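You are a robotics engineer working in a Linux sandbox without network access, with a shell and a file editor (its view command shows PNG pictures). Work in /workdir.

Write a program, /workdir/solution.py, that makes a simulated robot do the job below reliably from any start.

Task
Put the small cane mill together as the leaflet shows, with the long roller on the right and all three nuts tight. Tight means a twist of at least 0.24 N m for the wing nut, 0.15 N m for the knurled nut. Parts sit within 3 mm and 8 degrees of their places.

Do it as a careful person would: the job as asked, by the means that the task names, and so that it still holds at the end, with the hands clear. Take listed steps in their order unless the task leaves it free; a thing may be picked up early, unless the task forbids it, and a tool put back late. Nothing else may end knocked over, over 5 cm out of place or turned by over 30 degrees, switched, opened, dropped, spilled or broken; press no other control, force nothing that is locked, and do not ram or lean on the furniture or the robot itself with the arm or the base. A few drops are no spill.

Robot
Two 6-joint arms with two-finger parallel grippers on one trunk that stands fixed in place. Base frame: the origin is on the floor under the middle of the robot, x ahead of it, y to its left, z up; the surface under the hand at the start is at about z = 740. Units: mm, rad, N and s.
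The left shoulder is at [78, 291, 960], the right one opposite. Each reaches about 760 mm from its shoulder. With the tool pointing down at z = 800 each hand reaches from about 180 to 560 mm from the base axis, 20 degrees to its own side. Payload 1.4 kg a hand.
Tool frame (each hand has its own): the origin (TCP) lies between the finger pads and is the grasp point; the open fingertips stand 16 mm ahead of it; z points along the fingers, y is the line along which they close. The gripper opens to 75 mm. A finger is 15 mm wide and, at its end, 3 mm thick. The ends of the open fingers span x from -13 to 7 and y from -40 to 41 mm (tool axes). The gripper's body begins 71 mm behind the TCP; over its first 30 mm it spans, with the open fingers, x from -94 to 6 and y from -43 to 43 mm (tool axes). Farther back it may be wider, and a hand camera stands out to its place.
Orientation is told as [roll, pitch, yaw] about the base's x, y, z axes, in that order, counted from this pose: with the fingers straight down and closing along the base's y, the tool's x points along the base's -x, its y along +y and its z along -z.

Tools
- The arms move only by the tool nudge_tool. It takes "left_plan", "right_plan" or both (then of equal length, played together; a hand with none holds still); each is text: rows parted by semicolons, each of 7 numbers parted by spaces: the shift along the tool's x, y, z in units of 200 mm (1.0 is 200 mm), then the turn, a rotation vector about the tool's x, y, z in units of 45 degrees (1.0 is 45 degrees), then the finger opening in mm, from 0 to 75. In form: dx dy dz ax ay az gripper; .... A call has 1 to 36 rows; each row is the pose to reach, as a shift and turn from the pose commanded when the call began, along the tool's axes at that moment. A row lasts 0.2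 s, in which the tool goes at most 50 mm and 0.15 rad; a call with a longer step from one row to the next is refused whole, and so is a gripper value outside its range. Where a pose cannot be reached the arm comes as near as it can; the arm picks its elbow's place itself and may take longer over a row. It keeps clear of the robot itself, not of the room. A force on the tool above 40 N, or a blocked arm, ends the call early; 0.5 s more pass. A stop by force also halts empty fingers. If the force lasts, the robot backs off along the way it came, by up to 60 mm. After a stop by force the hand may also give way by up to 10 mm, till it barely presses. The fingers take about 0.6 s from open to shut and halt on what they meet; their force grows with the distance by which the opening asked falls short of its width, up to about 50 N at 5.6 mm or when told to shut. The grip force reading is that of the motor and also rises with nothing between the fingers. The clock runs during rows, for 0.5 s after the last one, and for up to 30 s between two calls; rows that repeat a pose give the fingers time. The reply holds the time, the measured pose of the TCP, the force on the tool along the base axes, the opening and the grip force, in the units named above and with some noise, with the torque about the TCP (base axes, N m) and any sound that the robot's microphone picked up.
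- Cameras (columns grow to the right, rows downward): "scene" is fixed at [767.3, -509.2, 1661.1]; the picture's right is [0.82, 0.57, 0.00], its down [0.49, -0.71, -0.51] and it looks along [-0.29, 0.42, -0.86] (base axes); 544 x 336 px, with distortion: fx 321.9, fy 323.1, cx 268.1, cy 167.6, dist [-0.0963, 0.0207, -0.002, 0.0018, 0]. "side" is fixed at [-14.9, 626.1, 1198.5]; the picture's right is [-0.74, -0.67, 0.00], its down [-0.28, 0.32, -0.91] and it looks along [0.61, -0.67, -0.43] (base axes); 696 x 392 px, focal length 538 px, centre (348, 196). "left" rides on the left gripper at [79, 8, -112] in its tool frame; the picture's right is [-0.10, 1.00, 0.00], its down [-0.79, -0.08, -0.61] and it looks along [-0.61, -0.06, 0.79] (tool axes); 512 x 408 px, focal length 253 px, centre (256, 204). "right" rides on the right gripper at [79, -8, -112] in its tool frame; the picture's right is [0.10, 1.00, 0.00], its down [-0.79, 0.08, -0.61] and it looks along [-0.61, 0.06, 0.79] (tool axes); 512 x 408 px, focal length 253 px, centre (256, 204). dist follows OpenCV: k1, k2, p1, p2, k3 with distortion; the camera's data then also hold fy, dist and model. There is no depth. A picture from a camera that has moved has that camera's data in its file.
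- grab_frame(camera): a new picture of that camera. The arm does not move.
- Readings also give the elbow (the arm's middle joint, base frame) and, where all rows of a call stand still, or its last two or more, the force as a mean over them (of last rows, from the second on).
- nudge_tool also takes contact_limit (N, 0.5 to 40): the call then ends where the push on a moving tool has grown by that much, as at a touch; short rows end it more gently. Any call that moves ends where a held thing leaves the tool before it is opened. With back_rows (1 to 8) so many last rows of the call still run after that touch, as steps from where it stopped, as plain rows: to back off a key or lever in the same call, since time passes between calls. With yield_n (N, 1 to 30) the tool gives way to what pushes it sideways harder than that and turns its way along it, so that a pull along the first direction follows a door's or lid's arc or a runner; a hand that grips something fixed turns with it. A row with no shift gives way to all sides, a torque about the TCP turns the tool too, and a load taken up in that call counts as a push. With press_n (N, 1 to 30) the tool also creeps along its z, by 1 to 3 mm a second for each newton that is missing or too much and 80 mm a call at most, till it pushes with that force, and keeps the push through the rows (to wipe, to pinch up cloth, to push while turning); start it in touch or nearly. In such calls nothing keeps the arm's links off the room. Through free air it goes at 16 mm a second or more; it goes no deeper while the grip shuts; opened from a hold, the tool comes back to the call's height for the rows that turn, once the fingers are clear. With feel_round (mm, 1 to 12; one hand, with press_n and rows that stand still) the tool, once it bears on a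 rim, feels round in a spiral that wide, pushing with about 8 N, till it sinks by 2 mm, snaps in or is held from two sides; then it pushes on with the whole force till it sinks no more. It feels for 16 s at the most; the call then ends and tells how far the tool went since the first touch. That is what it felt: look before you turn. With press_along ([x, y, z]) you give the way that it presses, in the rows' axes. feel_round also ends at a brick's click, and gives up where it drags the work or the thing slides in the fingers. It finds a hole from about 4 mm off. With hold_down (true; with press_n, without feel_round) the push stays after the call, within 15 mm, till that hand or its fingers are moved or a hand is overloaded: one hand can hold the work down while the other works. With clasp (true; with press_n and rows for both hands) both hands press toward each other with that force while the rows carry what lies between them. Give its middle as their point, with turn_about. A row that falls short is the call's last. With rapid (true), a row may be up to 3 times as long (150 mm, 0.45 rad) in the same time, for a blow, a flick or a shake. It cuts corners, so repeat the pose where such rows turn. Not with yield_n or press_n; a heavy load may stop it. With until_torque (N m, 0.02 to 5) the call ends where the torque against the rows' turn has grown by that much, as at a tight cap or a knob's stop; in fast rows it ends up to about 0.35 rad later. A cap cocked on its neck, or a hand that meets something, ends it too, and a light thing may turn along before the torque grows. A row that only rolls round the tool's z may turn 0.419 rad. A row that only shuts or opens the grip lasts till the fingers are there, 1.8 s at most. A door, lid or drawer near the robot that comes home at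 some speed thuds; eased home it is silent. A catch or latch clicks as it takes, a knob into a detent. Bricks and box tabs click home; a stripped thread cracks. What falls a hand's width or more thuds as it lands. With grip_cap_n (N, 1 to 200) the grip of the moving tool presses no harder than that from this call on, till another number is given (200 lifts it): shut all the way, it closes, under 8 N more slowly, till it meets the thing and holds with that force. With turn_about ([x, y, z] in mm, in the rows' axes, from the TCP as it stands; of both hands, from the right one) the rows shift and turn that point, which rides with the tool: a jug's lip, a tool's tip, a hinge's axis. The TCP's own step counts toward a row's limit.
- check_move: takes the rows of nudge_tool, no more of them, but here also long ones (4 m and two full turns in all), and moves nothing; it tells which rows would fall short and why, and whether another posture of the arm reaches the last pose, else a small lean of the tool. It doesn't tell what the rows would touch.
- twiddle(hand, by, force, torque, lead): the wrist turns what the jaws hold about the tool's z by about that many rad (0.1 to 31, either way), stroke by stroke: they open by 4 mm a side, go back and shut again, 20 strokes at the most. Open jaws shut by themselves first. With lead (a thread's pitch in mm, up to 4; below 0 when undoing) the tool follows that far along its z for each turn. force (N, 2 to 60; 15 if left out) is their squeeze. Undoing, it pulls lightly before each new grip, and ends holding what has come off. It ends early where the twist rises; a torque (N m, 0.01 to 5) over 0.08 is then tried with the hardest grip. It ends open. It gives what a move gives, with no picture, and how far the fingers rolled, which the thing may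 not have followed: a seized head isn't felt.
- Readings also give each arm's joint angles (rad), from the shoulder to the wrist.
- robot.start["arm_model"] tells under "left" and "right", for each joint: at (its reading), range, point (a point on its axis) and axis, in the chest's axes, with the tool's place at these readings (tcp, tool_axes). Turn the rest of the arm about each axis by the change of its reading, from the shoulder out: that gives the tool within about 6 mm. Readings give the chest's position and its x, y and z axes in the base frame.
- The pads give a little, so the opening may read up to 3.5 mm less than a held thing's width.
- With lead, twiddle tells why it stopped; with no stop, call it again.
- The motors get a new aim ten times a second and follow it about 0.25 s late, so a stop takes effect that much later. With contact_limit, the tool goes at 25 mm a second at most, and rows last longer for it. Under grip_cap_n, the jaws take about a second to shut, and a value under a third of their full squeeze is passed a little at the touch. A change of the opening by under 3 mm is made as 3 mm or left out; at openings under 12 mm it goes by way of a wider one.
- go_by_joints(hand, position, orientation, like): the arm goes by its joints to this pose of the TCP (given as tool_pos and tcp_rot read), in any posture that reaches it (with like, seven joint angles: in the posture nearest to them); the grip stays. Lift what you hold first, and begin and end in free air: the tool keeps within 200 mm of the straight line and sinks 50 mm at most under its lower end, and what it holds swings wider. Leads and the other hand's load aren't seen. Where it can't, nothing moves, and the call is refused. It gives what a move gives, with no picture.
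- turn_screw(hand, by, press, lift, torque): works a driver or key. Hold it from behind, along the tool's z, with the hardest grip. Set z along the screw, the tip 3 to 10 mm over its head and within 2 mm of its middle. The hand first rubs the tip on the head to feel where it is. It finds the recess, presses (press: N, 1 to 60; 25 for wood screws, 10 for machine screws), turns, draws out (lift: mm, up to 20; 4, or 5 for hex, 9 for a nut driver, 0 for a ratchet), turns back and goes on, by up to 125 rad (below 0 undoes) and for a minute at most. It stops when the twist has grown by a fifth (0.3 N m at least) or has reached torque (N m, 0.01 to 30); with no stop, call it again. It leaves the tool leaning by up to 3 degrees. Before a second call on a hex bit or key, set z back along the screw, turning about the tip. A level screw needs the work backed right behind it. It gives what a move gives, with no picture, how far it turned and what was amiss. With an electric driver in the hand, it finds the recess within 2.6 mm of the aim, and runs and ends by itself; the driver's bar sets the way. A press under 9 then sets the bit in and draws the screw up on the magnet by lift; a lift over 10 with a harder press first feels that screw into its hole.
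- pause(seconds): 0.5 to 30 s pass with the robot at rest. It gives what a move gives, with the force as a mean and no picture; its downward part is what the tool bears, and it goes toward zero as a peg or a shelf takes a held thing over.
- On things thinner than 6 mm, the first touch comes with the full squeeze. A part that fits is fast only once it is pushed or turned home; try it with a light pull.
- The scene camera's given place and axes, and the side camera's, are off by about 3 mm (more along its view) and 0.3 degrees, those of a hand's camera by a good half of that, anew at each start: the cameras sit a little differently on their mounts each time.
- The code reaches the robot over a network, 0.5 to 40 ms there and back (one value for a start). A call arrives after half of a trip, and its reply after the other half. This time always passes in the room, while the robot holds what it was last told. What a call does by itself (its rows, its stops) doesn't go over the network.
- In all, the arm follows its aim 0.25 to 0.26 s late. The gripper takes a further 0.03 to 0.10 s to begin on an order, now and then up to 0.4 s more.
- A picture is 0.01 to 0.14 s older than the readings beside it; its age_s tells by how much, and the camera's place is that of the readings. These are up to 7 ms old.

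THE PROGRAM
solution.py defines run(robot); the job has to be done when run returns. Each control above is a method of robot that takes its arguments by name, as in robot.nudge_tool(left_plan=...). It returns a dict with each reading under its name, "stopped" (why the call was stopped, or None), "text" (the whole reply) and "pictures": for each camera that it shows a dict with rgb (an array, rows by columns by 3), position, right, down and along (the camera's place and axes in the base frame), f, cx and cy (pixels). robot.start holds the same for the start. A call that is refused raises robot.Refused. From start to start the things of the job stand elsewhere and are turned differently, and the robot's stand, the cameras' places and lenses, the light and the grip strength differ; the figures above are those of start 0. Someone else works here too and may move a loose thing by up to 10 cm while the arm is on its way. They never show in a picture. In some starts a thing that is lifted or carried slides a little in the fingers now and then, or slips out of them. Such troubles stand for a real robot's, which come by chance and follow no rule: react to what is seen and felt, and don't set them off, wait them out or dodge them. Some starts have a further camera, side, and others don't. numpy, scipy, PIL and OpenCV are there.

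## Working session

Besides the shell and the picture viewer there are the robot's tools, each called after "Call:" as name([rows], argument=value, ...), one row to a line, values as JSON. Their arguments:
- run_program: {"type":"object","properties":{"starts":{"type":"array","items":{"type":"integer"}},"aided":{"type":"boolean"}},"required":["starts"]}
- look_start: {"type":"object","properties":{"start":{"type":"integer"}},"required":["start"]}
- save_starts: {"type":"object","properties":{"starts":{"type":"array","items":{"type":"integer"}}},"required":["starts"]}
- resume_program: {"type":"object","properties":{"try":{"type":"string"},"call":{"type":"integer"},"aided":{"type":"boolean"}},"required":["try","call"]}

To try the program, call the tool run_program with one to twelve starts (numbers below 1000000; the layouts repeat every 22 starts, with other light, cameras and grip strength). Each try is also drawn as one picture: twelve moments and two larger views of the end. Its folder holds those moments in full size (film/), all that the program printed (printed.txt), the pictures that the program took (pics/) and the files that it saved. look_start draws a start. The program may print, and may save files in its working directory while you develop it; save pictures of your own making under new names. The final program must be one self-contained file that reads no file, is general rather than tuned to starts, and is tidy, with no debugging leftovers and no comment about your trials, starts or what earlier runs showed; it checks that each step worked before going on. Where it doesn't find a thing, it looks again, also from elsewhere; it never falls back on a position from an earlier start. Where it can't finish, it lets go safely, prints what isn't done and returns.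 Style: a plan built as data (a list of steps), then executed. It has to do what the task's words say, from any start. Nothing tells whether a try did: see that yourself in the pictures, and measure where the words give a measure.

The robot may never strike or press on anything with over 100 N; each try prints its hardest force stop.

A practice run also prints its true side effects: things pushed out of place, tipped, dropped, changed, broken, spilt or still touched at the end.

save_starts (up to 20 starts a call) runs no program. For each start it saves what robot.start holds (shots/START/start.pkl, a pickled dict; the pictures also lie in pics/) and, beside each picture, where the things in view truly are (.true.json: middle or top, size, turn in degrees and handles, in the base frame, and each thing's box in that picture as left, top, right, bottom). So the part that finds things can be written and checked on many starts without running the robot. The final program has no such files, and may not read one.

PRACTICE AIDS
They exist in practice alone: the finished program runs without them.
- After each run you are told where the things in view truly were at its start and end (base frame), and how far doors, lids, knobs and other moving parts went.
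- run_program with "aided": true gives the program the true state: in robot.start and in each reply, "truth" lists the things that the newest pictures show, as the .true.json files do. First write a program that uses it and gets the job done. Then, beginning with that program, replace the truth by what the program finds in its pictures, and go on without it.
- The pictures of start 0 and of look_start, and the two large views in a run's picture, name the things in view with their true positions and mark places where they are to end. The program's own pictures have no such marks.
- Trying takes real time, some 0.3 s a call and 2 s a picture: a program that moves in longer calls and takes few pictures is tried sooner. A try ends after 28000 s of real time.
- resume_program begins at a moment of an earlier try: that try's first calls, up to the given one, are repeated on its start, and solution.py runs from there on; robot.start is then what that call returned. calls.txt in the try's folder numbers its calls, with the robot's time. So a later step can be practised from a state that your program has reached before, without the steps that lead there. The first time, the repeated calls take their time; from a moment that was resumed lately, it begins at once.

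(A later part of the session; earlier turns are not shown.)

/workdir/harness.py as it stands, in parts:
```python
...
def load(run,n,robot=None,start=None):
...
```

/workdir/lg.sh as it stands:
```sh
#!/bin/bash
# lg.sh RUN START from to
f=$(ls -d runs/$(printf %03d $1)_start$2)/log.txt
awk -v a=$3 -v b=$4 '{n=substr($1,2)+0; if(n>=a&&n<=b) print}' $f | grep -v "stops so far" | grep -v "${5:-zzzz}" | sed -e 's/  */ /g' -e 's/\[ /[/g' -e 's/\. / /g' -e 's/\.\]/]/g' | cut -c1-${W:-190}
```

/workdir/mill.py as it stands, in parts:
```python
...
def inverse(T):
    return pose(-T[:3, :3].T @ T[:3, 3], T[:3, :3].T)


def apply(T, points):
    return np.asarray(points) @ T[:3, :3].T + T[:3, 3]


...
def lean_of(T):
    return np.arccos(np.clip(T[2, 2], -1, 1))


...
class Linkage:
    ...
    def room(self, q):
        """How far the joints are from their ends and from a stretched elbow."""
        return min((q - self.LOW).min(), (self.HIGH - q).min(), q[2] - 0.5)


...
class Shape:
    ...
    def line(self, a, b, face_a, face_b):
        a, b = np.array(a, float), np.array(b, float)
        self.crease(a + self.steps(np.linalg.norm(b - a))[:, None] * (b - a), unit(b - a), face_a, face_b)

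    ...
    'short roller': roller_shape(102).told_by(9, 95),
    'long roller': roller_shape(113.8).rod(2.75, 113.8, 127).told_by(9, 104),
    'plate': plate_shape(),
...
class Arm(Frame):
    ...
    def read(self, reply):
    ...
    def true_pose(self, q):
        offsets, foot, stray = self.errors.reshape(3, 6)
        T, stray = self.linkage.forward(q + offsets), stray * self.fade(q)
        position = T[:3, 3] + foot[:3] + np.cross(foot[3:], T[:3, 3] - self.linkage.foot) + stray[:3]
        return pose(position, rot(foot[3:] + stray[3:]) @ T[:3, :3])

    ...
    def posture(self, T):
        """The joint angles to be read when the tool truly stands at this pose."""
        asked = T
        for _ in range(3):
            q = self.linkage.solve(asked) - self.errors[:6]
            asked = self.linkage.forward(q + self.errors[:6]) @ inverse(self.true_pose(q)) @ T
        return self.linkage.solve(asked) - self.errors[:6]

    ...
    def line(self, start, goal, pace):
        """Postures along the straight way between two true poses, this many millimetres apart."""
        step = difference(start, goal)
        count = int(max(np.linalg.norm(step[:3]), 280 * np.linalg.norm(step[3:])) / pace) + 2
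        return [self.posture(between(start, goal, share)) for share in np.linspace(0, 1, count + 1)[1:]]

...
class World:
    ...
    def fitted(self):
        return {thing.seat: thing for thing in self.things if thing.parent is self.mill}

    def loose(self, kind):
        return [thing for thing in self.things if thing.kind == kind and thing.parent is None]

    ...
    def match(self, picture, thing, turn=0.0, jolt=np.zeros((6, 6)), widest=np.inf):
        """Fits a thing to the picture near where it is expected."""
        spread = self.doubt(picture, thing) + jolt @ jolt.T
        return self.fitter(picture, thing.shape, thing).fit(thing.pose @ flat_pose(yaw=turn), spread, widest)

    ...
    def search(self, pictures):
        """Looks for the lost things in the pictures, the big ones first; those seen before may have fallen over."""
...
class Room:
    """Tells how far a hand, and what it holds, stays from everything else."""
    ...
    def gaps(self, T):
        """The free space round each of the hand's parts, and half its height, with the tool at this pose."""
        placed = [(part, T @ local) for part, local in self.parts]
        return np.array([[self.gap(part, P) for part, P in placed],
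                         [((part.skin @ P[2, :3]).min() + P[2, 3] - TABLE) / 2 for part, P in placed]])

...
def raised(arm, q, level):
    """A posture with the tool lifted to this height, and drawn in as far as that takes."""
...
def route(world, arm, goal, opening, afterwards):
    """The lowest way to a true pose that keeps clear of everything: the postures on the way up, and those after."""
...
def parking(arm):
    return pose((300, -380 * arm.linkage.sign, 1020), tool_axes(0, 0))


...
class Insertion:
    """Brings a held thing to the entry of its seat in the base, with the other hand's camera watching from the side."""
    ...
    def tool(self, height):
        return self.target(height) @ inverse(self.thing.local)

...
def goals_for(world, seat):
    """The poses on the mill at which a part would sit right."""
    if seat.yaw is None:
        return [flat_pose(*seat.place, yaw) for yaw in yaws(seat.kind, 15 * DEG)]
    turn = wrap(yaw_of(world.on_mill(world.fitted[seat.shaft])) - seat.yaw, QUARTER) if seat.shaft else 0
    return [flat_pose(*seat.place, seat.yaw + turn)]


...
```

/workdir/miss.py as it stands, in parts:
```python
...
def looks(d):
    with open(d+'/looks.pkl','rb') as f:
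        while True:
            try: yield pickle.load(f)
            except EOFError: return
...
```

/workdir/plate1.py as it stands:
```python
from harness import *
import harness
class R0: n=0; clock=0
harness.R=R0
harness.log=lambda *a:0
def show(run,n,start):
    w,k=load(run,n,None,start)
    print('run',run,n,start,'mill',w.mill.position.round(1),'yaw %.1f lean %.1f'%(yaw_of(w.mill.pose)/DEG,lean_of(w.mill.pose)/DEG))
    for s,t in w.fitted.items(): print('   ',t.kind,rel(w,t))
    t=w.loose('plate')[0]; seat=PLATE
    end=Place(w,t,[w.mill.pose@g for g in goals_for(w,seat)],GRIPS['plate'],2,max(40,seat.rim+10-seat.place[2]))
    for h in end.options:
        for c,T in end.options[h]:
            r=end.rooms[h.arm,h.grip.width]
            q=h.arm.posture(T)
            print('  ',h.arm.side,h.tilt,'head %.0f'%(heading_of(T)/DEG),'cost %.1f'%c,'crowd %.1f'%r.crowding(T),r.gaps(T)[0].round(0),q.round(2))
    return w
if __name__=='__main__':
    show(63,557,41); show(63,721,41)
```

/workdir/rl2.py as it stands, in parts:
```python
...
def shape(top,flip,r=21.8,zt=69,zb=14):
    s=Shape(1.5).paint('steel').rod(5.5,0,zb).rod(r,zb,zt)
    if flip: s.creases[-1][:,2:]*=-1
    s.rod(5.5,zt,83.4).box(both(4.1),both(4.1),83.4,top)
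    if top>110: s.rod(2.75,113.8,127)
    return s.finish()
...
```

```bash
cd /workdir && cat > path1.py <<'EOF'
from plate1 import *
import sys
w,k=load(66,196,None,49)
L={}
with open('runs/066_start49/looks.pkl','rb') as f:
    while True:
        try: e=pickle.load(f); L[e['n']]=e if 195<e['n']<230 else None
        except EOFError: break
e=L[216]; arm=w.left; t=w.loose('long roller')[0]
T=[b for a,b in e['hands'] if a=='palm'][0]; P=e['focus'][0][1]
w.right.q=w.right.aim=w.right.posture(parking(w.right))
arm.q=arm.aim=arm.posture(T); arm.opening=8; arm.held=t; t.put(arm,inverse(T)@P,[0]*6)
mill.feasible=lambda *a: True
ins=Insertion(w,arm,LONG_ROLLER,goals_for(w,LONG_ROLLER)[0],w.mill)
low=ins.tool(LONG_ROLLER.rim+10); goal=arm.true_pose(raised(arm,arm.posture(low),low[2,3]+16)); print(goal[:3,3])
up,on=route(w,arm,goal,None,())
s=w.fitted[SHORT_ROLLER]; room=Room(w,arm)
for q in up+on:
    G=arm.true_pose(q); R=inverse(w.mill.pose)@G@t.local
    print(R[:3,3].round(1),'lean %.1f'%(lean_of(R)/DEG),room.gaps(G)[0].round(0),'gap short %.1f'%s.shape.gap(apply(inverse(s.pose)@G@t.local,t.shape.skin),40))
EOF
python3 path1.py; grep -h "look . long roller uns OK" runs/0[56]*/log.txt | awk '{print}' | grep -o "\[.*" | awk '{gsub(/[\[\]]/," "); if ($3>70 && $3<110 && $1*$1<900) print $1,$2,$3,$5}'
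```

```text
[464.28 -24.56 932.9 ]
[106.9 154.4  49.6] lean 0.4 [40. 40. 40. 36. 29.] gap short 40.0
[104.2 155.1  66.3] lean 0.4 [40. 40. 40. 40. 40.] gap short 40.0
[ 99.  156.7  91.2] lean 0.4 [40. 40. 40. 40. 40.] gap short 40.0
[ 90.9 159.5 120.3] lean 0.4 [40. 40. 40. 40. 40.] gap short 40.0
[ 80.9 163.2 149. ] lean 0.4 [40. 40. 40. 40. 40.] gap short 40.0
[ 71.  167.1 172.8] lean 0.4 [40. 40. 40. 40. 40.] gap short 40.0
[ 63.5 170.1 188.4] lean 0.4 [40. 40. 40. 40. 40.] gap short 40.0
[ 60.8 171.2 193.8] lean 0.4 [40. 40. 40. 40. 40.] gap short 40.0
[ 58.7 168.  193.5] lean 0.1 [40. 40. 40. 40. 40.] gap short 40.0
[ 52.6 158.6 192.7] lean 0.9 [40. 40. 40. 40. 40.] gap short 40.0
[ 43.  144.2 191.8] lean 2.4 [40. 40. 40. 40. 40.] gap short 40.0
[ 30.7 126.1 191. ] lean 4.2 [40. 40. 40. 40. 40.] gap short 40.0
[ 16.7 106.1 190.7] lean 6.1 [40. 40. 40. 40. 40.] gap short 40.0
[  2.1  86.1 191.2] lean 8.1 [40. 40. 40. 40. 40.] gap short 40.0
[-12.   67.3 192.6] lean 10.0 [40. 40. 40. 40. 40.] gap short 40.0
[-24.8  50.8 194.7] lean 12.0 [40. 40. 40. 40. 40.] gap short 40.0
[-35.7  37.2 197.5] lean 13.9 [40. 40. 40. 40. 40.] gap short 40.0
[-44.3  26.6 200.5] lean 15.6 [40. 40. 40. 40. 40.] gap short 40.0
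[-50.5  19.1 203.3] lean 17.1 [40. 40. 40. 40. 40.] gap short 40.0
[-54.3  14.7 205.2] lean 18.0 [40. 40. 40. 40. 40.] gap short 40.0
[-55.5  13.2 205.8] lean 18.4 [40. 40. 40. 40. 40.] gap short 40.0
[-54.5  13.1 200.2] lean 17.8 [40. 40. 40. 40. 40.] gap short 40.0
[-52.   13.  184.1] lean 16.1 [40. 40. 40. 40. 40.] gap short 34.8
[-49.   13.7 160.6] lean 13.7 [40. 40. 40. 40. 26.] gap short 26.0
[-46.5  15.5 134.2] lean 11.0 [40. 40. 40. 40. 17.] gap short 16.8
[-45.1  18.2 110.2] lean 8.6 [40. 40. 40. 40.  8.] gap short 8.0
[-44.6  20.6  93.6] lean 6.9 [37. 40. 40. 40.  3.] gap short 3.0
[-44.6  21.6  87.6] lean 6.3 [36. 40. 40. 40.  3.] gap short 2.9
-3.4 -23. 76.1 0.8
-8.6 -20.4 81.2 2.2
-7.6 -20.6 78.8 1.7
-4.8 -21. 82.1 0.9
-5.5 -21. 80.2 1.2
-6.8 -21.9 80.3 1.0
-2.7 -20. 83.9 0.9
6.1 -32. 91.4 1.3
-3. -21.9 85.9 1.0
-7.2 -19.2 82.6 2.5
-7.8 -19.7 83.4 1.9
-9. -21.2 79.7 1.4
-4.1 -20.8 79.6 2.0
-3. -20.4 84. 1.1
-1.2 -21. 87.4 1.1
-4.1 -24.8 83.8 1.1
-0.4 -22.9 82.6 2.4
```

```bash
cd /workdir && sed -i 's/goals_for(w,LONG_ROLLER)\[0\]/flat_pose(*LONG_ROLLER.place,-45*DEG)/' path1.py && python3 path1.py
```

```text
[516.68 -64.27 932.88]
[107.  154.4  48.2] lean 0.4 [40. 40. 40. 36. 27.] gap short 40.0
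[104.6 155.   61.2] lean 0.4 [40. 40. 40. 39. 40.] gap short 40.0
[100.1 156.2  81.4] lean 0.4 [40. 40. 40. 40. 40.] gap short 40.0
[ 93.1 158.5 106.5] lean 0.4 [40. 40. 40. 40. 40.] gap short 40.0
[ 83.7 161.7 134.1] lean 0.4 [40. 40. 40. 40. 40.] gap short 40.0
[ 72.7 165.8 161.1] lean 0.4 [40. 40. 40. 40. 40.] gap short 40.0
[ 61.3 170.2 184.9] lean 0.4 [40. 40. 40. 40. 40.] gap short 40.0
[ 51.3 174.2 203.3] lean 0.4 [40. 40. 40. 40. 40.] gap short 40.0
[ 44.4 177.  214.9] lean 0.4 [40. 40. 40. 40. 40.] gap short 40.0
[ 42.  178.  218.8] lean 0.4 [40. 40. 40. 40. 40.] gap short 40.0
[ 41.2 175.2 218.6] lean 0.4 [40. 40. 40. 40. 40.] gap short 40.0
[ 39.1 167.  217.9] lean 0.6 [40. 40. 40. 40. 40.] gap short 40.0
[ 35.4 154.  217. ] lean 1.0 [40. 40. 40. 40. 40.] gap short 40.0
[ 30.4 137.  216. ] lean 1.6 [40. 40. 40. 40. 40.] gap short 40.0
[ 24.2 117.2 215.3] lean 2.1 [40. 40. 40. 40. 40.] gap short 40.0
[ 17.   95.8 214.9] lean 2.4 [40. 40. 40. 40. 40.] gap short 40.0
[  9.2  73.9 214.9] lean 2.4 [40. 40. 40. 40. 40.] gap short 40.0
[  1.2  52.8 215.4] lean 2.1 [40. 40. 40. 40. 40.] gap short 40.0
[ -6.4  33.7 216.2] lean 1.6 [40. 40. 40. 40. 40.] gap short 40.0
[-13.2  17.5 217.2] lean 1.1 [40. 40. 40. 40. 40.] gap short 40.0
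[-18.5   5.3 218.1] lean 0.5 [40. 40. 40. 40. 40.] gap short 40.0
[-22.   -2.3 218.8] lean 0.1 [40. 40. 40. 40. 40.] gap short 40.0
[-23.2  -4.9 219. ] lean 0.0 [40. 40. 40. 40. 40.] gap short 40.0
[-20.9  -6.8 212.8] lean 0.0 [40. 40. 40. 40. 40.] gap short 40.0
[-15.1 -11.4 195.2] lean 0.0 [40. 40. 40. 40. 40.] gap short 40.0
[ -8.3 -16.8 169. ] lean 0.0 [40. 40. 40. 40. 30.] gap short 29.8
[ -3.1 -21.1 139.3] lean 0.0 [40. 40. 40. 40. 15.] gap short 14.7
[ -0.6 -23.3 112.3] lean 0.0 [40. 40. 40. 40. 10.] gap short 9.6
[  0.  -23.9  93.7] lean 0.0 [40. 35. 40. 40.  5.] gap short 4.6
[  0. -24.  87.] lean 0.0 [38. 30. 40. 40.  5.] gap short 4.7
```

```bash
cd /workdir && cat > strokes.py <<'EOF'
import re,sys
run,start,a,b=sys.argv[1:5]; line=[]
def flush():
    global line
    if line: print('   ',' '.join(line)); line=[]
for l in open(f'runs/{int(run):03d}_start{start}/log.txt'):
    m=re.match(r'#(\d+) ',l)
    if not m or not int(a)<=int(m[1])<=int(b): continue
    d=re.search(r'drag . moved.* turn (\S+) F .* M \[(.*)\] open (\S+)',l)
    if d:
        mz=float(d[2].split()[2])
        if not line: line.append('#'+m[1]+' w'+d[3])
        line.append('%d'%(mz*100) if abs(int(d[1]))<15 else '(%s:%d)'%(d[1],mz*100))
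        if d[3]!=line[0].split('w')[1] and abs(float(d[3])-float(line[0].split('w')[1]))>.5: line.append('w'+d[3])
    elif ' ease ' in l: flush()
    elif 'look' in l and 'nut' in l: 
        g=re.search(r'(OK|NO) (\S+).*\[(.*)\] lean (\S+)',l); line.append('| %s %s z %s'%(g[1],g[2],g[3].split()[2]))
    elif 'STOPPED' in l: line.append('STOP' if 'torque' in l else l[:120])
    elif 'TROUBLE' in l or '=====' in l: flush(); print(l.strip()[:120])
flush()
EOF
python3 strokes.py 66 44 853 2140 | grep -v "^ *|" | cut -c1-170
```

```text
#853 1617s ===== 19 hold the crank and tighten the knurled nutTraceback (most recent call last):
  File "/workdir/strokes.py", line 14, in <module>
    if d[3]!=line[0].split('w')[1] and abs(float(d[3])-float(line[0].split('w')[1]))>.5: line.append('w'+d[3])
             ~~~~~~~~~~~~~~~~~~^^^
IndexError: list index out of range
```

```bash
cd /workdir && for s in 48 45 46 47; do n=$(grep -m1 "===== 19" runs/066_start$s/log.txt | cut -d' ' -f1 | tr -d '#'); python3 strokes.py 66 $s $n 3000 | grep -v "^ *|" | cut -c1-150; done
```

```text
#848 1665s ===== 19 hold the crank and tighten the knurled nut
#882 1670s ===== 19 hold the crank and tighten the knurled nut
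#856 1644s ===== 19 hold the crank and tighten the knurled nut
#957 1746s ===== 19 hold the crank and tighten the knurled nutTraceback (most recent call last):
  File "/workdir/strokes.py", line 14, in <module>
    if d[3]!=line[0].split('w')[1] and abs(float(d[3])-float(line[0].split('w')[1]))>.5: line.append('w'+d[3])
             ~~~~~~~~~~~~~~~~~~^^^
IndexError: list index out of range
Traceback (most recent call last):
  File "/workdir/strokes.py", line 14, in <module>
    if d[3]!=line[0].split('w')[1] and abs(float(d[3])-float(line[0].split('w')[1]))>.5: line.append('w'+d[3])
             ~~~~~~~~~~~~~~~~~~^^^
IndexError: list index out of range
Traceback (most recent call last):
  File "/workdir/strokes.py", line 14, in <module>
    if d[3]!=line[0].split('w')[1] and abs(float(d[3])-float(line[0].split('w')[1]))>.5: line.append('w'+d[3])
             ~~~~~~~~~~~~~~~~~~^^^
IndexError: list index out of range
Traceback (most recent call last):
  File "/workdir/strokes.py", line 14, in <module>
    if d[3]!=line[0].split('w')[1] and abs(float(d[3])-float(line[0].split('w')[1]))>.5: line.append('w'+d[3])
             ~~~~~~~~~~~~~~~~~~^^^
IndexError: list index out of range
```

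```bash
cd /workdir && python3 - <<'EOF'
s=open('strokes.py').read()
s=s.replace("if not line: line.append('#'+m[1]+' w'+d[3])","if not any(x[0]=='#' for x in line): line[:]=['#'+m[1]+' w'+d[3]]; w=float(d[3])")
s=s.replace("if d[3]!=line[0].split('w')[1] and abs(float(d[3])-float(line[0].split('w')[1]))>.5: line.append('w'+d[3])","if abs(float(d[3])-w)>.5: line.append('w'+d[3]); w=float(d[3])")
open('strokes.py','w').write(s)
EOF
python3 strokes.py 66 44 853 2140 | grep -v "^ *|" | cut -c1-170
```

```text
#853 1617s ===== 19 hold the crank and tighten the knurled nut
    #877 w23.2 (-120:15)
    #882 w24.5 (-119:17)
    #888 w24.5 (-120:14)
    #893 w23.2 (-119:13)
    #900 w23.2 (-90:6) 50 23 15 14 | OK 0.64/138 z 166.8
    #911 w24.8 15 16 15 15 17 17 17 15 17 18 17 14 16 13 16 15 17
    #932 w23.2 (-120:14)
    #937 w24.5 (-120:17)
    #942 w23.2 (-119:12)
    #947 w24.5 (-120:16)
    #955 w23.2 (-93:-3) 20 18 15 | OK 0.64/135 z 165.
    #964 w24.8 14 18 16 16 18 20 19 16 18 17 17 16 17 22 17 18 16
    #987 w23.2 (-73:2) 60 | OK 0.61/133 z 164.9
    #994 w24.5 15 14 16 18 16 22 18 25 23 17 16 18 23 16 19 16 16
    #1017 w23.2 (-87:8) 45 21 17 16 | OK 0.71/132 z 163.8
    #1030 w24.8 14 12 16 19 17 15 18 24 20 18 15 20 18 16 16 14 15
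    #1051 w23.2 (-119:17)
    #1059 w24.5 (-119:20)
    #1065 w23.2 (-119:28)
    #1072 w24.5 (-76:1) 53 50 35 7 w23.9 32 w23.2 89 | OK 0.64/126 z 162.4
    #1085 w24.5 28 13 w23.9 27 w22.9 | OK 0.66/128 z 163.
    #1093 w24.8 46 17 w24.2 34 w23.2 | OK 0.63/129 z 162.9
    #1101 w24.5 30 16 w23.9 30 w23.2 | OK 0.59/129 z 162.8
    #1109 w24.5 26 14 w23.9 25 w23.2 | OK 0.62/128 z 162.8
    #1118 w24.5 33 14 w23.9 28 w23.2 | OK 0.60/127 z 162.7
    #1131 w24.5 28 11 w23.9 27 w22.9 | OK 0.59/127 z 162.7
    #1139 w24.5 28 15 w23.9 32 w23.2 | OK 0.64/127 z 162.7
    #1149 w24.5 31 16 w23.9 26 w23.2 | OK 0.59/128 z 162.7
    #1157 w24.5 32 7 w23.9 27 w23.2 | OK 0.60/130 z 162.6
    #1165 w24.8 42 18 w24.2 32 w23.2 | OK 0.64/126 z 162.7
    #1178 w24.5 28 16 w23.9 26 w23.2 | OK 0.59/127 z 162.6
    #1187 w24.5 32 18 w23.9 30 w23.2 | OK 0.60/129 z 162.6
    #1195 w24.5 32 15 w23.9 22 w23.2 | OK 0.60/129 z 162.6
#1200 2224s TROUBLE the knurled nut does not get tight @ tighten < clamp_crank
#1207 2243s ===== 19 hold the crank and tighten the knurled nut
    #1227 w24.8 31 16 w24.2 17 w23.2 | OK 0.54/140 z 162.7
    #1235 w24.8 30 13 w24.2 21 w23.2 | OK 0.63/136 z 162.6
    #1243 w24.8 34 11 w24.2 20 w23.2 | OK 0.60/137 z 162.5
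    #1251 w24.8 32 17 w24.2 18 w23.2 | OK 0.62/136 z 162.4
    #1259 w24.8 35 18 w24.2 18 w23.2 | OK 0.64/137 z 162.5
    #1270 w24.8 33 16 w24.2 16 w23.2 | OK 0.61/139 z 162.6
    #1278 w24.8 33 17 w24.2 18 w23.2 | OK 0.59/137 z 162.4
    #1288 w24.8 35 18 w24.2 21 w23.2 | OK 0.65/137 z 162.5
    #1296 w24.8 34 21 w24.2 10 w23.2 | OK 0.62/138 z 162.4
    #1304 w24.8 36 23 w24.2 15 w23.2 | OK 0.56/138 z 162.4
    #1315 w24.8 35 20 w24.2 7 w23.2 | OK 0.62/138 z 162.6
    #1324 w24.8 31 22 w24.2 13 w23.2 | OK 0.60/138 z 162.5
    #1332 w24.8 39 19 w24.2 8 w23.2 | OK 0.63/136 z 162.6
    #1340 w24.8 40 19 w24.2 9 w23.2 | OK 0.56/138 z 162.5
    #1348 w24.8 35 16 w24.2 13 w23.2 | OK 0.63/136 z 162.5
    #1361 w24.8 30 21 w24.2 7 w23.2 | OK 0.60/138 z 162.6
    #1369 w24.8 40 12 w24.2 11 w23.2 | OK 0.65/136 z 162.5
    #1377 w24.8 35 18 w24.2 17 w23.2 | OK 0.65/137 z 162.5
    #1385 w24.8 35 19 w24.2 10 w23.2 | OK 0.62/138 z 162.4
    #1393 w24.8 34 21 w24.2 13 w23.2 | OK 0.62/137 z 162.5
    #1404 w24.8 38 21 w24.2 8 w23.6 67 w22.9 | OK 0.64/138 z 162.4
    #1413 w24.8 33 22 w24.2 5 w23.2 | OK 0.57/137 z 162.5
    #1421 w24.8 38 22 5 w23.6 60 w22.9 | OK 0.55/139 z 162.4
    #1431 w24.8 38 18 10 w23.2 | OK 0.63/136 z 162.4
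    #1439 w24.8 38 23 w24.2 6 w23.2 | OK 0.59/136 z 162.4
    #1450 w24.8 40 21 4 w23.2 | OK 0.61/136 z 162.5
    #1458 w24.8 38 18 3 w23.2 | OK 0.61/136 z 162.4
    #1466 w24.8 40 24 3 w23.6 54 w22.9 | OK 0.61/138 z 162.3
    #1475 w24.8 35 22 9 w23.6 59 | OK 0.65/138 z 162.4
    #1484 w24.8 40 22 2 w23.6 59 w22.9 | OK 0.60/137 z 162.3
    #1496 w24.8 38 21 5 w23.2 | OK 0.60/136 z 162.5
    #1504 w24.8 41 21 6 w23.6 60 w22.9 | OK 0.59/137 z 162.4
    #1513 w24.8 40 24 9 w23.6 51 | OK 0.62/138 z 162.3
#1519 2674s TROUBLE the knurled nut does not get tight @ tighten < clamp_crank
#1526 2692s ===== 19 hold the crank and tighten the knurled nut
    #1548 w24.8 39 25 7 w23.6 50 w22.9 | OK 0.60/137 z 162.4
    #1557 w24.8 40 25 7 w23.6 47 | OK 0.60/139 z 162.3
    #1566 w24.8 37 25 0 w23.6 41 w22.9 | OK 0.61/136 z 162.4
    #1578 w24.8 45 23 -1 w23.6 45 w22.9 | OK 0.62/136 z 162.4
    #1587 w24.8 45 26 8 w23.6 45 | OK 0.55/137 z 162.4
    #1599 w24.8 39 28 0 w23.6 42 w22.9 | OK 0.61/137 z 162.5
    #1608 w24.8 41 27 1 w23.6 41 w22.9 | OK 0.59/137 z 162.4
    #1617 w24.8 40 28 0 w23.6 42 w22.9 | OK 0.62/136 z 162.5
    #1626 w24.8 42 25 1 w23.6 42 w22.9 | OK 0.60/136 z 162.4
    #1635 w24.8 43 28 9 w23.9 44 w23.2 | OK 0.62/139 z 162.3
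    #1647 w24.8 43 27 9 w23.9 39 w23.2 | OK 0.61/137 z 162.5
    #1656 w24.8 44 26 13 w23.6 43 | OK 0.51/137 z 162.4
    #1665 w24.8 46 30 10 w23.9 41 w23.2 | OK 0.61/137 z 162.5
    #1674 w24.8 44 25 9 w23.9 39 w23.2 | OK 0.61/139 z 162.5
    #1683 w24.8 45 28 7 w23.6 38 | OK 0.60/137 z 162.4
    #1697 w24.8 44 28 1 w23.9 37 w22.9 | OK 0.59/136 z 162.5
    #1706 w24.8 45 24 10 w23.9 31 w22.9 | OK 0.60/138 z 162.4
    #1715 w24.8 45 27 15 w23.9 38 w23.2 | OK 0.60/139 z 162.4
    #1724 w24.8 48 31 8 w23.9 33 w23.2 | OK 0.65/138 z 162.3
    #1734 w24.8 45 28 10 w23.9 35 w22.9 | OK 0.64/137 z 162.5
    #1748 w24.8 46 28 16 w23.9 36 w23.2 | OK 0.62/139 z 162.4
    #1757 w24.8 42 28 14 w23.9 42 w23.2 | OK 0.63/138 z 162.4
    #1766 w24.8 41 28 13 w23.9 34 w23.2 | OK 0.61/138 z 162.5
    #1775 w24.8 45 30 9 w23.9 33 w22.9 | OK 0.62/135 z 162.3
    #1785 w24.8 43 26 10 w23.9 38 w23.2 | OK 0.63/139 z 162.4
    #1797 w24.8 47 28 11 w23.9 37 w23.2 | OK 0.60/138 z 162.4
    #1806 w24.8 49 27 13 w23.9 26 w23.2 | OK 0.62/138 z 162.4
    #1815 w24.8 44 30 11 w23.9 30 w23.2 | OK 0.63/138 z 162.3
    #1824 w24.8 43 30 11 w23.9 34 w23.2 | OK 0.58/137 z 162.4
    #1833 w24.8 45 26 13 w23.9 32 w23.2 | OK 0.62/138 z 162.4
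    #1845 w24.8 45 27 13 w23.9 35 w23.2 | OK 0.62/139 z 162.4
    #1857 w24.8 48 28 11 w23.9 39 w23.2 | OK 0.59/139 z 162.5
    #1866 w24.8 46 27 10 w23.9 30 w22.9 | OK 0.64/138 z 162.4
#1872 3171s TROUBLE the knurled nut does not get tight @ tighten < clamp_crank
#1879 3190s ===== 19 hold the crank and tighten the knurled nut
    #1897 w24.8 45 22 11 w23.9 32 w23.2 | OK 0.63/135 z 162.3
    #1906 w24.8 46 31 16 w23.9 30 w23.2 | OK 0.55/138 z 162.2
    #1917 w24.8 45 30 10 w23.9 28 w23.2 | OK 0.61/138 z 162.2
    #1928 w24.8 49 28 9 w23.9 28 w23.2 | OK 0.64/137 z 162.2
    #1941 w24.8 43 27 8 w23.9 30 w22.9 | OK 0.62/139 z 162.2
#1961 3323s TROUBLE the fingers miss the knurled nut @ take < tighten < clamp_crank
#1968 3343s ===== 19 hold the crank and tighten the knurled nut
    #1992 w24.8 43 31 15 w23.9 35 w23.2 | OK 0.62/132 z 162.3
    #2004 w24.8 44 28 13 w23.9 26 w22.9 | OK 0.64/135 z 162.2
    #2016 w24.8 45 30 11 w23.9 30 w22.9 | OK 0.67/133 z 162.1
    #2029 w24.8 47 31 11 w23.9 36 w23.2 | OK 0.63/133 z 162.2
    #2043 w24.8 46 28 12 w23.9 27 w22.9 | OK 0.64/134 z 162.1
    #2065 w24.8 46 28 14 w23.9 36 w23.2 | OK 0.64/128 z 162.4
    #2080 w24.8 45 22 11 w23.9 30 w23.2 | OK 0.63/135 z 162.2
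#2093 3566s TROUBLE the fingers miss the knurled nut @ take < tighten < clamp_crank
#2100 3585s ===== 19 hold the crank and tighten the knurled nut
#2126 3631s TROUBLE the fingers miss the knurled nut @ take < tighten < clamp_crank
#2134 3652s ===== 19 hold the crank and tighten the knurled nut
```

```bash
cd /workdir && for s in 48 45 46; do n=$(grep -m1 "===== 19" runs/066_start$s/log.txt | cut -d' ' -f1 | tr -d '#'); python3 strokes.py 66 $s $n 3000 | grep -v "^ *|" | cut -c1-150; done
```

```text
#848 1665s ===== 19 hold the crank and tighten the knurled nut
    #876 w24.8 (-120:17)
    #881 w23.5 (-119:13)
    #886 w24.5 (-119:14)
    #893 w24.1 (-88:3) 33 w23.5 22 14 14 | OK 0.55/139 z 167.6
    #904 w24.8 14 15 16 15 14 16 17 14 14 24 16 16 17 21 17 15 14
    #926 w24.5 (-119:16)
    #931 w23.5 (-119:11)
    #938 w23.3 (-92:-5) 18 13 16 14 | OK 0.55/138 z 166.
    #948 w24.8 13 12 16 16 13 15 16 17 17 16 17 14 18 12 14 16 13
    #969 w23.5 (-119:12)
    #975 w24.5 (-119:23)
    #980 w23.3 (-119:28)
    #987 w23.3 (-24:10) 24 20 21 20 32 54 64 | OK 0.57/135 z 164.8
    #1000 w24.8 13 17 15 14 20 18 19 19 21 20 19 17 18 19 20 17 17
    #1021 w23.1 (-119:20)
    #1027 w24.5 (-119:18)
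    #1032 w23.0 (-118:21)
    #1037 w24.7 (-118:25)
    #1047 w23.1 (-110:-1) 93 | OK 0.50/123 z 162.6
    #1054 w24.5 30 12 w23.6 53 w23.0 | OK 0.48/127 z 164.2
    #1067 w24.5 32 6 w23.5 54 | OK 0.56/126 z 164.3
    #1075 w24.5 30 7 w23.6 56 | OK 0.59/127 z 164.2
    #1083 w24.5 34 22 w23.8 54 w23.1 | OK 0.67/126 z 163.8
    #1091 w24.5 28 6 w23.6 50 w23.0 | OK 0.64/125 z 163.8
    #1102 w24.5 35 4 w23.6 45 w23.0 | OK 0.67/124 z 163.6
    #1111 w24.7 32 16 w23.8 47 w23.1 | OK 0.66/123 z 163.8
    #1119 w24.5 35 18 w23.8 50 w23.1 | OK 0.64/124 z 163.7
    #1127 w24.7 37 21 w24.0 41 w23.1 | OK 0.63/125 z 163.5
    #1136 w24.7 35 19 w24.0 35 w23.1 | OK 0.64/123 z 163.4
    #1144 w24.7 38 20 w24.1 49 w23.3 68 | OK 0.67/122 z 163.2
    #1154 w24.8 50 37 22 w23.6 49 | OK 0.66/126 z 163.4
    #1163 w24.8 56 32 15 w23.8 55 w23.1 | OK 0.66/126 z 163.2
    #1172 w24.8 51 37 15 w23.8 55 w23.0 | OK 0.67/122 z 163.3
#1178 2251s TROUBLE the knurled nut does not get tight @ tighten < clamp_crank
#1185 2269s ===== 19 hold the crank and tighten the knurled nut
    #1207 w24.8 56 32 12 w23.8 42 w23.0 | OK 0.59/131 z 162.4
    #1219 w24.8 56 37 18 w24.0 39 w23.1 | OK 0.64/134 z 162.4
    #1231 w24.8 55 38 17 w23.8 35 w23.0 | OK 0.64/132 z 162.3
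    #1241 w24.8 53 37 17 w23.8 53 w23.1 | OK 0.66/132 z 162.3
    #1250 w24.8 51 37 15 w23.8 36 w23.1 | OK 0.65/133 z 162.3
    #1260 w24.8 52 39 15 w23.8 46 w23.1 | OK 0.65/132 z 162.4
    #1270 w24.8 52 33 13 w23.6 48 | OK 0.65/136 z 162.3
    #1279 w24.8 53 36 17 w23.8 55 w23.1 | OK 0.63/135 z 162.3
    #1288 w24.8 54 35 16 w23.8 51 w23.1 | OK 0.67/132 z 162.3
    #1300 w24.8 54 35 17 w23.8 42 w23.1 | OK 0.65/133 z 162.3
    #1316 w24.8 57 | OK 0.45/136 z 162.6
    #1323 w24.8 49 34 15 w23.8 49 w23.1 | OK 0.65/134 z 162.5
    #1332 w24.8 54 35 21 w23.8 48 w23.1 | OK 0.66/134 z 162.4
    #1341 w24.8 53 34 19 w23.8 43 w23.1 | OK 0.64/133 z 162.4
    #1350 w24.8 53 35 16 w23.8 46 w23.1 | OK 0.68/133 z 162.3
    #1364 w24.8 69 | OK 0.45/136 z 162.7 | OK 0.42/138 z 162.4
#1373 2551s ===== 20 turn the crank as the leaflet shows it
    #1388 w24.7 (-29:26) | OK 0.53/128 z 162.6
#1393 2578s ===== 21 see that every part is still in its seat
#1393 2578s ===== 22 take the hands away
#882 1670s ===== 19 hold the crank and tighten the knurled nut
    #902 w22.9 (-110:10)
    #907 w24.8 (-110:13)
    #913 w22.9 (-109:12)
    #918 w24.8 (-109:11)
    #923 w23.3 (-109:11)
    #929 w24.8 (-110:10)
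    #934 w23.3 (-110:8)
    #940 w24.8 (-110:14)
    #945 w22.9 (-109:10)
    #951 w24.8 (-110:12)
    #957 w23.3 (-110:11)
    #962 w24.8 (-110:14)
    #967 w22.9 (-110:12)
    #972 w24.8 (-109:11)
    #977 w22.9 (-109:11)
    #983 w24.8 (-109:15)
    #988 w22.9 (-109:15)
    #993 w24.8 (-109:17)
    #998 w23.3 (-109:20)
    #1005 w22.9 (-103:1) 42 | OK 0.73/119 z 162.6
    #1013 w24.4 13 5 w23.3 44 | OK 0.68/123 z 162.9
    #1022 w24.4 14 -7 w23.7 46 w22.9 | OK 0.71/123 z 162.7
    #1030 w24.4 22 3 w23.7 40 w22.9 | OK 0.69/122 z 162.6
    #1038 w24.4 14 8 37 w23.3 46 | OK 0.64/120 z 162.6
    #1047 w24.8 46 47 32 13 w24.1 19 w22.9 | OK 0.63/121 z 162.6
    #1058 w24.1 53 54 56 69 | OK 0.68/120 z 162.6
    #1067 w23.3 -6 39 90 | OK 0.69/121 z 162.6 | OK 0.62/125 z 162.8
#1078 2119s ===== 20 turn the crank as the leaflet shows it
    #1087 w23.3 (-27:23)
    #1096 w24.4 20 | OK 0.57/108 z 162.5
#1109 2166s ===== 21 see that every part is still in its seat
#1109 2166s ===== 22 take the hands away
#856 1644s ===== 19 hold the crank and tighten the knurled nut
    #884 w23.4 (-119:17)
    #889 w24.6 (-120:15)
    #894 w23.0 (-119:13)
    #899 w24.6 (-119:17)
    #905 w24.6 (-119:11)
    #911 w23.4 (-119:17)
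    #917 w24.6 (-119:16)
    #922 w24.6 (-119:16)
    #928 w23.0 (-119:17)
    #933 w24.6 (-119:18)
    #941 w23.4 (-81:2) 30 18 18 16 16 | OK 0.56/139 z 165.3
    #952 w25.0 17 16 21 19 18 21 19 19 21 22 21 24 20 19 22 21 18
    #973 w23.4 (-118:18)
    #978 w24.6 (-119:13)
    #983 w24.6 (-119:20)
    #989 w23.0 (-119:19)
    #996 w24.6 (-84:6) 26 24 26 24 27 | OK 0.72/123 z 163.1
    #1007 w24.2 17 15 w23.0 20 18 23 25 26 27 26 28 26 28 28 27 31 28 28
    #1030 w25.0 (-59:4) 46 28 6 w23.4 | OK 0.63/126 z 162.7
    #1039 w24.2 76 | OK 0.50/126 z 162.8
    #1046 w23.8 69 | OK 0.60/128 z 162.8 | OK 0.52/126 z 162.8
#1055 2069s ===== 20 turn the crank as the leaflet shows it
    #1066 w23.0 (-29:24) | OK 0.51/118 z 162.3
#1071 2090s ===== 21 see that every part is still in its seat
#1071 2090s ===== 22 take the hands away
```

```bash
cd /workdir && ./lg.sh 66 44 1926 1961 "drag" | cut -c1-170;  ./lg.sh 66 44 2100 2126 "drag" | cut -c1-170; grep "ease r" runs/066_start44/log.txt | awk 'NR%14==0' | cut -c1-130 | tail -16
```

```text
#1926 3268s ease r miss [0.4 -0.8 0.6] [-0.3 -0.1 0 ] trail [-2 -8 20 -20 -7 -4] w 0.0 q3 0.86
#1933 3274s look r knurled nut uns OK 0.64/137 mill 0.56 [-0.5 -24.2 162.2] lean 0.3 yaw 26 
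#1935 3280s ease r miss [1.8 0.8 7.2] [0.3 -0.7 0.1] trail [-2 -8 20 -20 -7 -4] w 0.0 q3 0.84
#1936 3283s ease r miss [1 1.7 3.4] [0.2 -0.3 0 ] trail [-2 -9 20 -20 -7 -4] w 0.0 q3 0.85
#1937 3286s ease r miss [1.7 -0.1 6.8] [0.1 -0.5 0 ] trail [-2 -9 20 -20 -7 -4] w 0.0 q3 0.84
#1938 3289s ease r miss [1.8 0.6 4.2] [0.1 -0.4 -0 ] trail [-2 -10 20 -20 -7 -4] w 0.0 q3 0.84
#1939 3292s ease r miss [2.1 0.6 3 ] [0.3 -0.5 -0 ] trail [-2 -10 20 -20 -7 -4] w 0.0 q3 0.85
#1946 3298s look r knurled nut uns OK 0.62/139 mill 0.53 [-0.5 -24.2 162.2] lean 0.3 yaw -8 
#1948 3304s ease r miss [0.5 0.5 7.9] [0.2 -0.8 -0.1] trail [-2 -7 20 -20 -7 -5] w 0.0 q3 0.86
#1949 3304s look r knurled nut uns OK 0.45/140 mill 0.52 [-0.6 -24.3 162.4] lean 0.3 yaw -5 
#1950 3307s ease r miss [1.2 0.1 4.5] [0.2 -0.4 0 ] trail [-2 -7 20 -20 -7 -5] w 0.0 q3 0.82
#1951 3307s look r knurled nut uns OK 0.47/138 mill 0.63 [-0.6 -24.3 162.5] lean 0.3 yaw 7 
#1952 3310s ease r miss [3 2 8.3] [0.5 -0.7 0 ] trail [-2 -7 20 -20 -7 -5] w 0.0 q3 0.78
#1953 3310s look r knurled nut uns OK 0.49/139 mill 0.60 [-0.6 -24.2 162.5] lean 0.4 yaw 3 
#1954 3314s ease r miss [1.1 -0 4.6] [-0.1 -0.5 -0.1] trail [-2 -7 20 -20 -8 -5] w 0.0 q3 0.79
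#1955 3314s look r knurled nut uns OK 0.48/139 mill 0.63 [-0.6 -24.2 162.5] lean 0.6 yaw -4 
#1956 3317s ease r miss [1.9 1.3 8.4] [0.3 -1.1 -0.1] trail [-2 -5 20 -20 -8 -5] w 0.0 q3 0.81
#1957 3317s look r knurled nut uns OK 0.50/139 mill 0.61 [-0.6 -24.2 162.6] lean 0.7 yaw -8 
#1958 3320s ease r miss [-0.9 -0.6 -4.9] [-0.4 1.1 0.1] trail [-2 -8 20 -20 -8 -5] w 0.0 q3 0.80
#1959 3320s look r knurled nut uns OK 0.46/137 mill 0.64 [-0.6 -24.2 162.5] lean 0.8 yaw -16 
#1960 3323s ease r miss [2.5 0.8 7.1] [0.3 -0.8 0.2] trail [-2 -9 20 -20 -8 -5] w 0.0 q3 0.78
#1961 3323s look r knurled nut uns OK 0.50/138 mill 0.63 [-0.6 -24.2 162.6] lean 1.0 yaw -22 
#1961 3323s TROUBLE the fingers miss the knurled nut @ take < tighten < clamp_crank
#2100 3585s travel l [300 380 1020] miss [1 -1 1] cpu 0.3 sim 6
#2100 3585s ===== 19 hold the crank and tighten the knurled nut
#2102 3592s travel l [601 1 977] miss [1 2 -5] cpu 0.4 sim 7
#2103 3592s look l crank OK 0.59/260 mill 0.00 [-0.6 -24.9 148.9] lean 0.2 yaw 45 
#2104 3595s glide l moved [-1.6 2.1 -29.8] F [5.9 -0.5 0.6] open 44.6
#2105 3598s ease l miss [0.8 0.4 0.4] [-0.1 -0.1 -0 ] trail [-4 1 0 -1 1 -1] w 0.0 q3 1.15
#2106 3598s look l crank OK 0.62/260 mill 0.00 [-0.3 -24.6 149 ] lean 0.1 yaw 45 
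#2107 3599s set_grip l 0.0 moved [-0.1 0 0 ] F [3.7 -1 0.4] open 21.7
#2108 3601s glide l moved [0.4 1.5 -0 ] F [-9.1 1.9 -0.1] open 21.7
#2110 3606s travel r [529 -84 965] miss [8 1 8] cpu 0.3 sim 6
#2111 3606s look r knurled nut uns OK 0.53/137 mill 0.22 [-0.3 -24.3 162.3] lean 0.6 yaw 74 
#2112 3609s glide r moved [6 -1.6 -22.8] F [-5 -2 -2.8] open 44.0
#2113 3612s ease r miss [1.4 -0.6 5.6] [0.2 -0.6 -0 ] trail [-2 -10 20 -20 -7 -4] w 0.0 q3 0.73
#2114 3612s look r knurled nut uns OK 0.40/137 mill 0.60 [-0.3 -24.3 162.6] lean 0.8 yaw 85 
#2115 3615s ease r miss [3 1.6 10.2] [0.2 -1 -0 ] trail [-2 -10 20 -20 -7 -4] w 0.0 q3 0.76
#2116 3615s look r knurled nut uns OK 0.45/139 mill 0.64 [-0.3 -24.2 162.7] lean 0.9 yaw 80 
#2117 3618s ease r miss [0.6 0.9 3.7] [0.3 -0.2 0.1] trail [-2 -11 20 -20 -6 -4] w 0.0 q3 0.80
#2118 3618s look r knurled nut uns OK 0.51/139 mill 0.64 [-0.3 -24.2 162.5] lean 1.0 yaw 73 
#2119 3621s ease r miss [3.1 0.3 9.5] [0.1 -1.1 -0.1] trail [-2 -11 20 -20 -7 -4] w 0.0 q3 0.79
#2120 3621s look r knurled nut uns OK 0.44/139 mill 0.56 [-0.4 -24.2 162.7] lean 1.0 yaw 76 
#2121 3625s ease r miss [1.3 0.2 4.4] [-0.1 -0.5 0 ] trail [-3 -11 20 -20 -8 -4] w 0.0 q3 0.80
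#2122 3625s look r knurled nut uns OK 0.49/138 mill 0.62 [-0.4 -24.2 162.6] lean 1.1 yaw 67 
#2123 3628s ease r miss [3.1 1.5 13.5] [0.6 -1.4 0.1] trail [-3 -11 20 -20 -7 -4] w 0.0 q3 0.78
#2124 3628s look r knurled nut uns OK 0.49/139 mill 0.60 [-0.4 -24.2 162.7] lean 1.2 yaw 67 
#2125 3631s ease r miss [1.2 2 5.4] [0.3 -0.5 0.3] trail [-3 -11 20 -20 -7 -3] w 0.0 q3 0.79
#2126 3631s look r knurled nut uns OK 0.47/140 mill 0.64 [-0.4 -24.3 162.7] lean 1.2 yaw 69 
#2126 3631s TROUBLE the fingers miss the knurled nut @ take < tighten < clamp_crank
#874 1657s ease r miss [-0.4  1.3 -0.1] [ 0.   0.1 -0.1] trail [-5.  4. -2. -2. -6. -4.] w 0.0 q3 0.80
#992 1898s ease r miss [1.4 0.7 2.2] [-0.  -0.5 -0.1] trail [-5.  2. -2.  0. -5. -3.] w 0.0 q3 0.86
#1099 2083s ease r miss [ 0.7 -0.2  0.7] [ 0.1 -0.2  0. ] trail [-4.  1.  0. -2. -3. -2.] w 0.0 q3 0.87
#1173 2189s ease r miss [-1.6 -1.2 -4.9] [-0.2  0.7  0.2] trail [-2. -2. -2. -3. -1. -1.] w 0.0 q3 0.84
#1276 2346s ease r miss [1.  0.9 1.9] [ 0.2 -0.3 -0. ] trail [-3.  1.  2. -3. -5. -3.] w 0.0 q3 0.86
#1356 2457s ease r miss [-0.5 -1.4 -4.3] [-0.2  0.2  0. ] trail [-2. -1.  1. -4. -4. -0.] w 0.0 q3 0.85
#1447 2581s ease r miss [ 0.6 -0.8  0.4] [ 0.1 -0.3 -0.1] trail [ -2.   9. -12.  -0.  -6.  -2.] w 0.0 q3 0.85
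#1573 2765s ease r miss [1.2 1.  2.8] [ 0.4 -0.3  0.1] trail [ -3.   6. -10.  -1.  -7.  -3.] w 0.0 q3 0.86
#1663 2887s ease r miss [ 0.6 -0.4 -0.6] [0.2 0.  0.1] trail [-1.  7. -1. -5. -6. -3.] w 0.0 q3 0.86
#1755 3012s ease r miss [1.  0.5 0.6] [ 0.1 -0.1 -0.2] trail [ -3.  -4.  20. -17.  -6.  -6.] w 0.0 q3 0.86
#1853 3144s ease r miss [-5.4  0.9 12. ] [ 0.9  1.1 -0.2] trail [ -2.  -2.  20. -20.  -6.  -6.] w 0.0 q3 0.84
#1936 3283s ease r miss [1.  1.7 3.4] [ 0.2 -0.3  0. ] trail [ -2.  -9.  20. -20.  -7.  -4.] w 0.0 q3 0.85
#1987 3379s ease r miss [1.5 0.4 5.7] [ 0.4 -0.5  0.2] trail [ -3.  -9.  20. -20.  -8.  -4.] w 0.0 q3 0.80
#2027 3448s ease r miss [0.  0.5 0.9] [0.1 0.2 0.1] trail [ -4. -12.  20. -20.  -7.  -4.] w 0.0 q3 0.85
#2072 3518s ease r miss [0.9 0.1 3.3] [-0.  -0.2  0.1] trail [ -4. -14.  20. -20.  -7.  -4.] w 0.0 q3 0.84
#2113 3612s ease r miss [ 1.4 -0.6  5.6] [ 0.2 -0.6 -0. ] trail [ -2. -10.  20. -20.  -7.  -4.] w 0.0 q3 0.73
```

```bash
cd /workdir && grep "travel r" runs/066_start44/log.txt | tail -22 | cut -c1-100; grep " key " runs/066_start44/log.txt | grep -v "would fall" | cut -c1-200 | tail; grep "ease r" runs/066_start44/log.txt | awk '{n=substr($1,2)+0} n>1370&&n<1460 || n>1660&&n<1770' | cut -c1-130
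```

```text
#751 1462s travel r [ 539. -359.  855.] miss [0. 1. 1.] cpu 1.0 sim 7
#754 1465s travel r [ 539. -358.  831.] miss [-1.  0.  1.] cpu 1.0 sim 3
#768 1486s travel r [ 459. -276.  807.] miss [-4. -3. -2.] cpu 1.1 sim 4
#776 1503s travel r [ 426. -217.  809.] miss [-3. -0. -0.] cpu 1.2 sim 7
#779 1506s travel r [ 427. -217.  779.] miss [-4. -2. -1.] cpu 1.3 sim 3
#790 1526s travel r [555. -54. 958.] miss [-0. -3. -3.] cpu 1.4 sim 10
#816 1570s travel r [ 331. -233.  814.] miss [-3.  1. -1.] cpu 1.1 sim 7
#819 1573s travel r [ 329. -235.  784.] miss [-4. -2. -1.] cpu 1.1 sim 3
#831 1591s travel r [523. -80. 958.] miss [-1. -1. -3.] cpu 1.0 sim 6
#855 1624s travel r [ 300. -380. 1020.] miss [-0.  1. -0.] cpu 0.3 sim 6
#869 1649s travel r [530. -83. 968.] miss [3. 1. 1.] cpu 0.3 sim 6
#1203 2231s travel r [ 300. -380. 1020.] miss [2. 1. 0.] cpu 0.4 sim 5
#1217 2264s travel r [530. -83. 966.] miss [ 4.  1. -1.] cpu 0.3 sim 6
#1522 2681s travel r [ 300. -380. 1020.] miss [-0.  1.  3.] cpu 0.4 sim 5
#1538 2717s travel r [530. -83. 966.] miss [ 1. -1.  2.] cpu 0.3 sim 6
#1875 3178s travel r [ 300. -380. 1020.] miss [2. 2. 5.] cpu 0.5 sim 5
#1889 3211s travel r [530. -83. 965.] miss [ 4. -0. -6.] cpu 0.4 sim 6
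#1964 3330s travel r [ 300. -380. 1020.] miss [1. 2. 5.] cpu 0.4 sim 5
#1978 3364s travel r [530. -84. 965.] miss [11.  2.  3.] cpu 0.4 sim 6
#2096 3573s travel r [ 300. -380. 1020.] miss [2. 2. 5.] cpu 0.4 sim 5
#2110 3606s travel r [529. -84. 965.] miss [8. 1. 8.] cpu 0.3 sim 6
#2129 3638s travel r [ 300. -380. 1020.] miss [1. 1. 6.] cpu 0.4 sim 6
#1375 2482s ease r miss [-0.5 -0.5  0.9] [ 0.4 -0.1 -0. ] trail [-1.  4. -7.  1. -3. -1.] w 0.0 q3 0.88
#1383 2493s ease r miss [-0.7  0.8  2. ] [-0.1 -0.3 -0.2] trail [-2.  6. -9.  3. -5. -3.] w 0.0 q3 0.87
#1391 2504s ease r miss [0.5 0.1 0.2] [-0.   0.  -0.1] trail [-2.  5. -7.  2. -5. -3.] w 0.0 q3 0.86
#1399 2515s ease r miss [1.2 0.9 1.4] [ 0.3 -0.1  0.1] trail [-2.  4. -4.  0. -4. -2.] w 0.0 q3 0.85
#1401 2518s ease r miss [-1.2 -1.2 -0.2] [-0.2  0.4 -0.1] trail [-2.  4. -4. -2. -4. -3.] w 0.0 q3 0.83
#1411 2530s ease r miss [-0.3 -1.2  0.6] [-0.2 -0.1  0.1] trail [-2.  5. -5. -2. -5. -2.] w 0.0 q3 0.87
#1419 2541s ease r miss [-1.6  0.7 -0.8] [-0.2  0.3  0.1] trail [-2.  5. -5. -3. -6. -2.] w 0.0 q3 0.87
#1428 2553s ease r miss [-2.1 -0.4 -2.2] [-0.2  0.7 -0.1] trail [-3.  4. -5. -5. -6. -2.] w 0.0 q3 0.87
#1429 2556s ease r miss [ 0.1 -0.5  1.4] [ 0.2 -0.4  0.1] trail [-2.  6. -8. -3. -5. -2.] w 0.0 q3 0.88
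#1437 2567s ease r miss [ 0.  -0.2  0.9] [-0.2 -0.1 -0. ] trail [-2.  6. -8. -3. -6. -2.] w 0.0 q3 0.86
#1445 2578s ease r miss [-0.9  0.7 -0.3] [0.  0.1 0.1] trail [-3.  7. -9. -3. -6. -2.] w 0.0 q3 0.87
#1447 2581s ease r miss [ 0.6 -0.8  0.4] [ 0.1 -0.3 -0.1] trail [ -2.   9. -12.  -0.  -6.  -2.] w 0.0 q3 0.85
#1456 2592s ease r miss [0.8 0.1 2.5] [ 0.3 -0.3  0.1] trail [ -2.   9. -11.  -1.  -5.  -1.] w 0.0 q3 0.86
#1663 2887s ease r miss [ 0.6 -0.4 -0.6] [0.2 0.  0.1] trail [-1.  7. -1. -5. -6. -3.] w 0.0 q3 0.86
#1672 2899s ease r miss [1.  0.1 0.4] [-0.1 -0.1 -0.1] trail [-2.  5.  1. -6. -6. -4.] w 0.0 q3 0.86
#1681 2912s ease r miss [-0.3  0.9  0.7] [ 0.1 -0.1 -0.1] trail [-2.  6.  0. -5. -6. -4.] w 0.0 q3 0.87
#1690 2924s ease r miss [-0.4  1.1  0.6] [ 0.   0.3 -0.1] trail [-2.  5.  3. -7. -6. -5.] w 0.0 q3 0.85
#1692 2927s ease r miss [-1.7 -0.  -3. ] [-0.2  0.7  0.2] trail [ -2.   3.   5. -10.  -6.  -4.] w 0.0 q3 0.83
#1694 2930s ease r miss [0.2 0.5 1. ] [ 0.2 -0.2 -0.2] trail [-3.  4.  3. -8. -6. -6.] w 0.0 q3 0.83
#1704 2943s ease r miss [0.1 0.2 2.8] [-0.1 -0.   0.1] trail [ -3.   3.   7. -11.  -6.  -5.] w 0.0 q3 0.85
#1713 2954s ease r miss [-0.3  1.2 -2.4] [-0.3  0.3  0.2] trail [ -3.   0.  10. -13.  -6.  -5.] w 0.0 q3 0.85
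#1722 2967s ease r miss [1.  0.6 0.6] [-0.2 -0.4  0. ] trail [ -4.   0.  11. -12.  -8.  -5.] w 0.0 q3 0.86
#1731 2978s ease r miss [ 0.2 -1.4 -2.9] [0.2 0.4 0. ] trail [ -3.  -1.  10. -12.  -6.  -4.] w 0.0 q3 0.87
#1732 2981s ease r miss [0.2 0.  1.2] [ 0.1 -0.   0.1] trail [ -3.  -1.  12. -13.  -6.  -4.] w 0.0 q3 0.86
#1741 2993s ease r miss [ 0.7 -0.8  1.1] [ 0.1  0.  -0.1] trail [ -2.  -2.  14. -15.  -5.  -3.] w 0.0 q3 0.86
#1743 2996s ease r miss [1.7 0.6 5.6] [ 0.1 -0.7 -0.1] trail [ -2.  -2.  17. -16.  -6.  -4.] w 0.0 q3 0.82
#1745 3000s ease r miss [-0.8  0.5 -1.5] [-0.3  0.3 -0. ] trail [ -3.  -3.  18. -18.  -7.  -5.] w 0.0 q3 0.82
#1755 3012s ease r miss [1.  0.5 0.6] [ 0.1 -0.1 -0.2] trail [ -3.  -4.  20. -17.  -6.  -6.] w 0.0 q3 0.86
#1764 3024s ease r miss [-1.2 -1.5 -1.9] [0.1 0.6 0.1] trail [ -2.  -5.  19. -19.  -5.  -4.] w 0.0 q3 0.86
```

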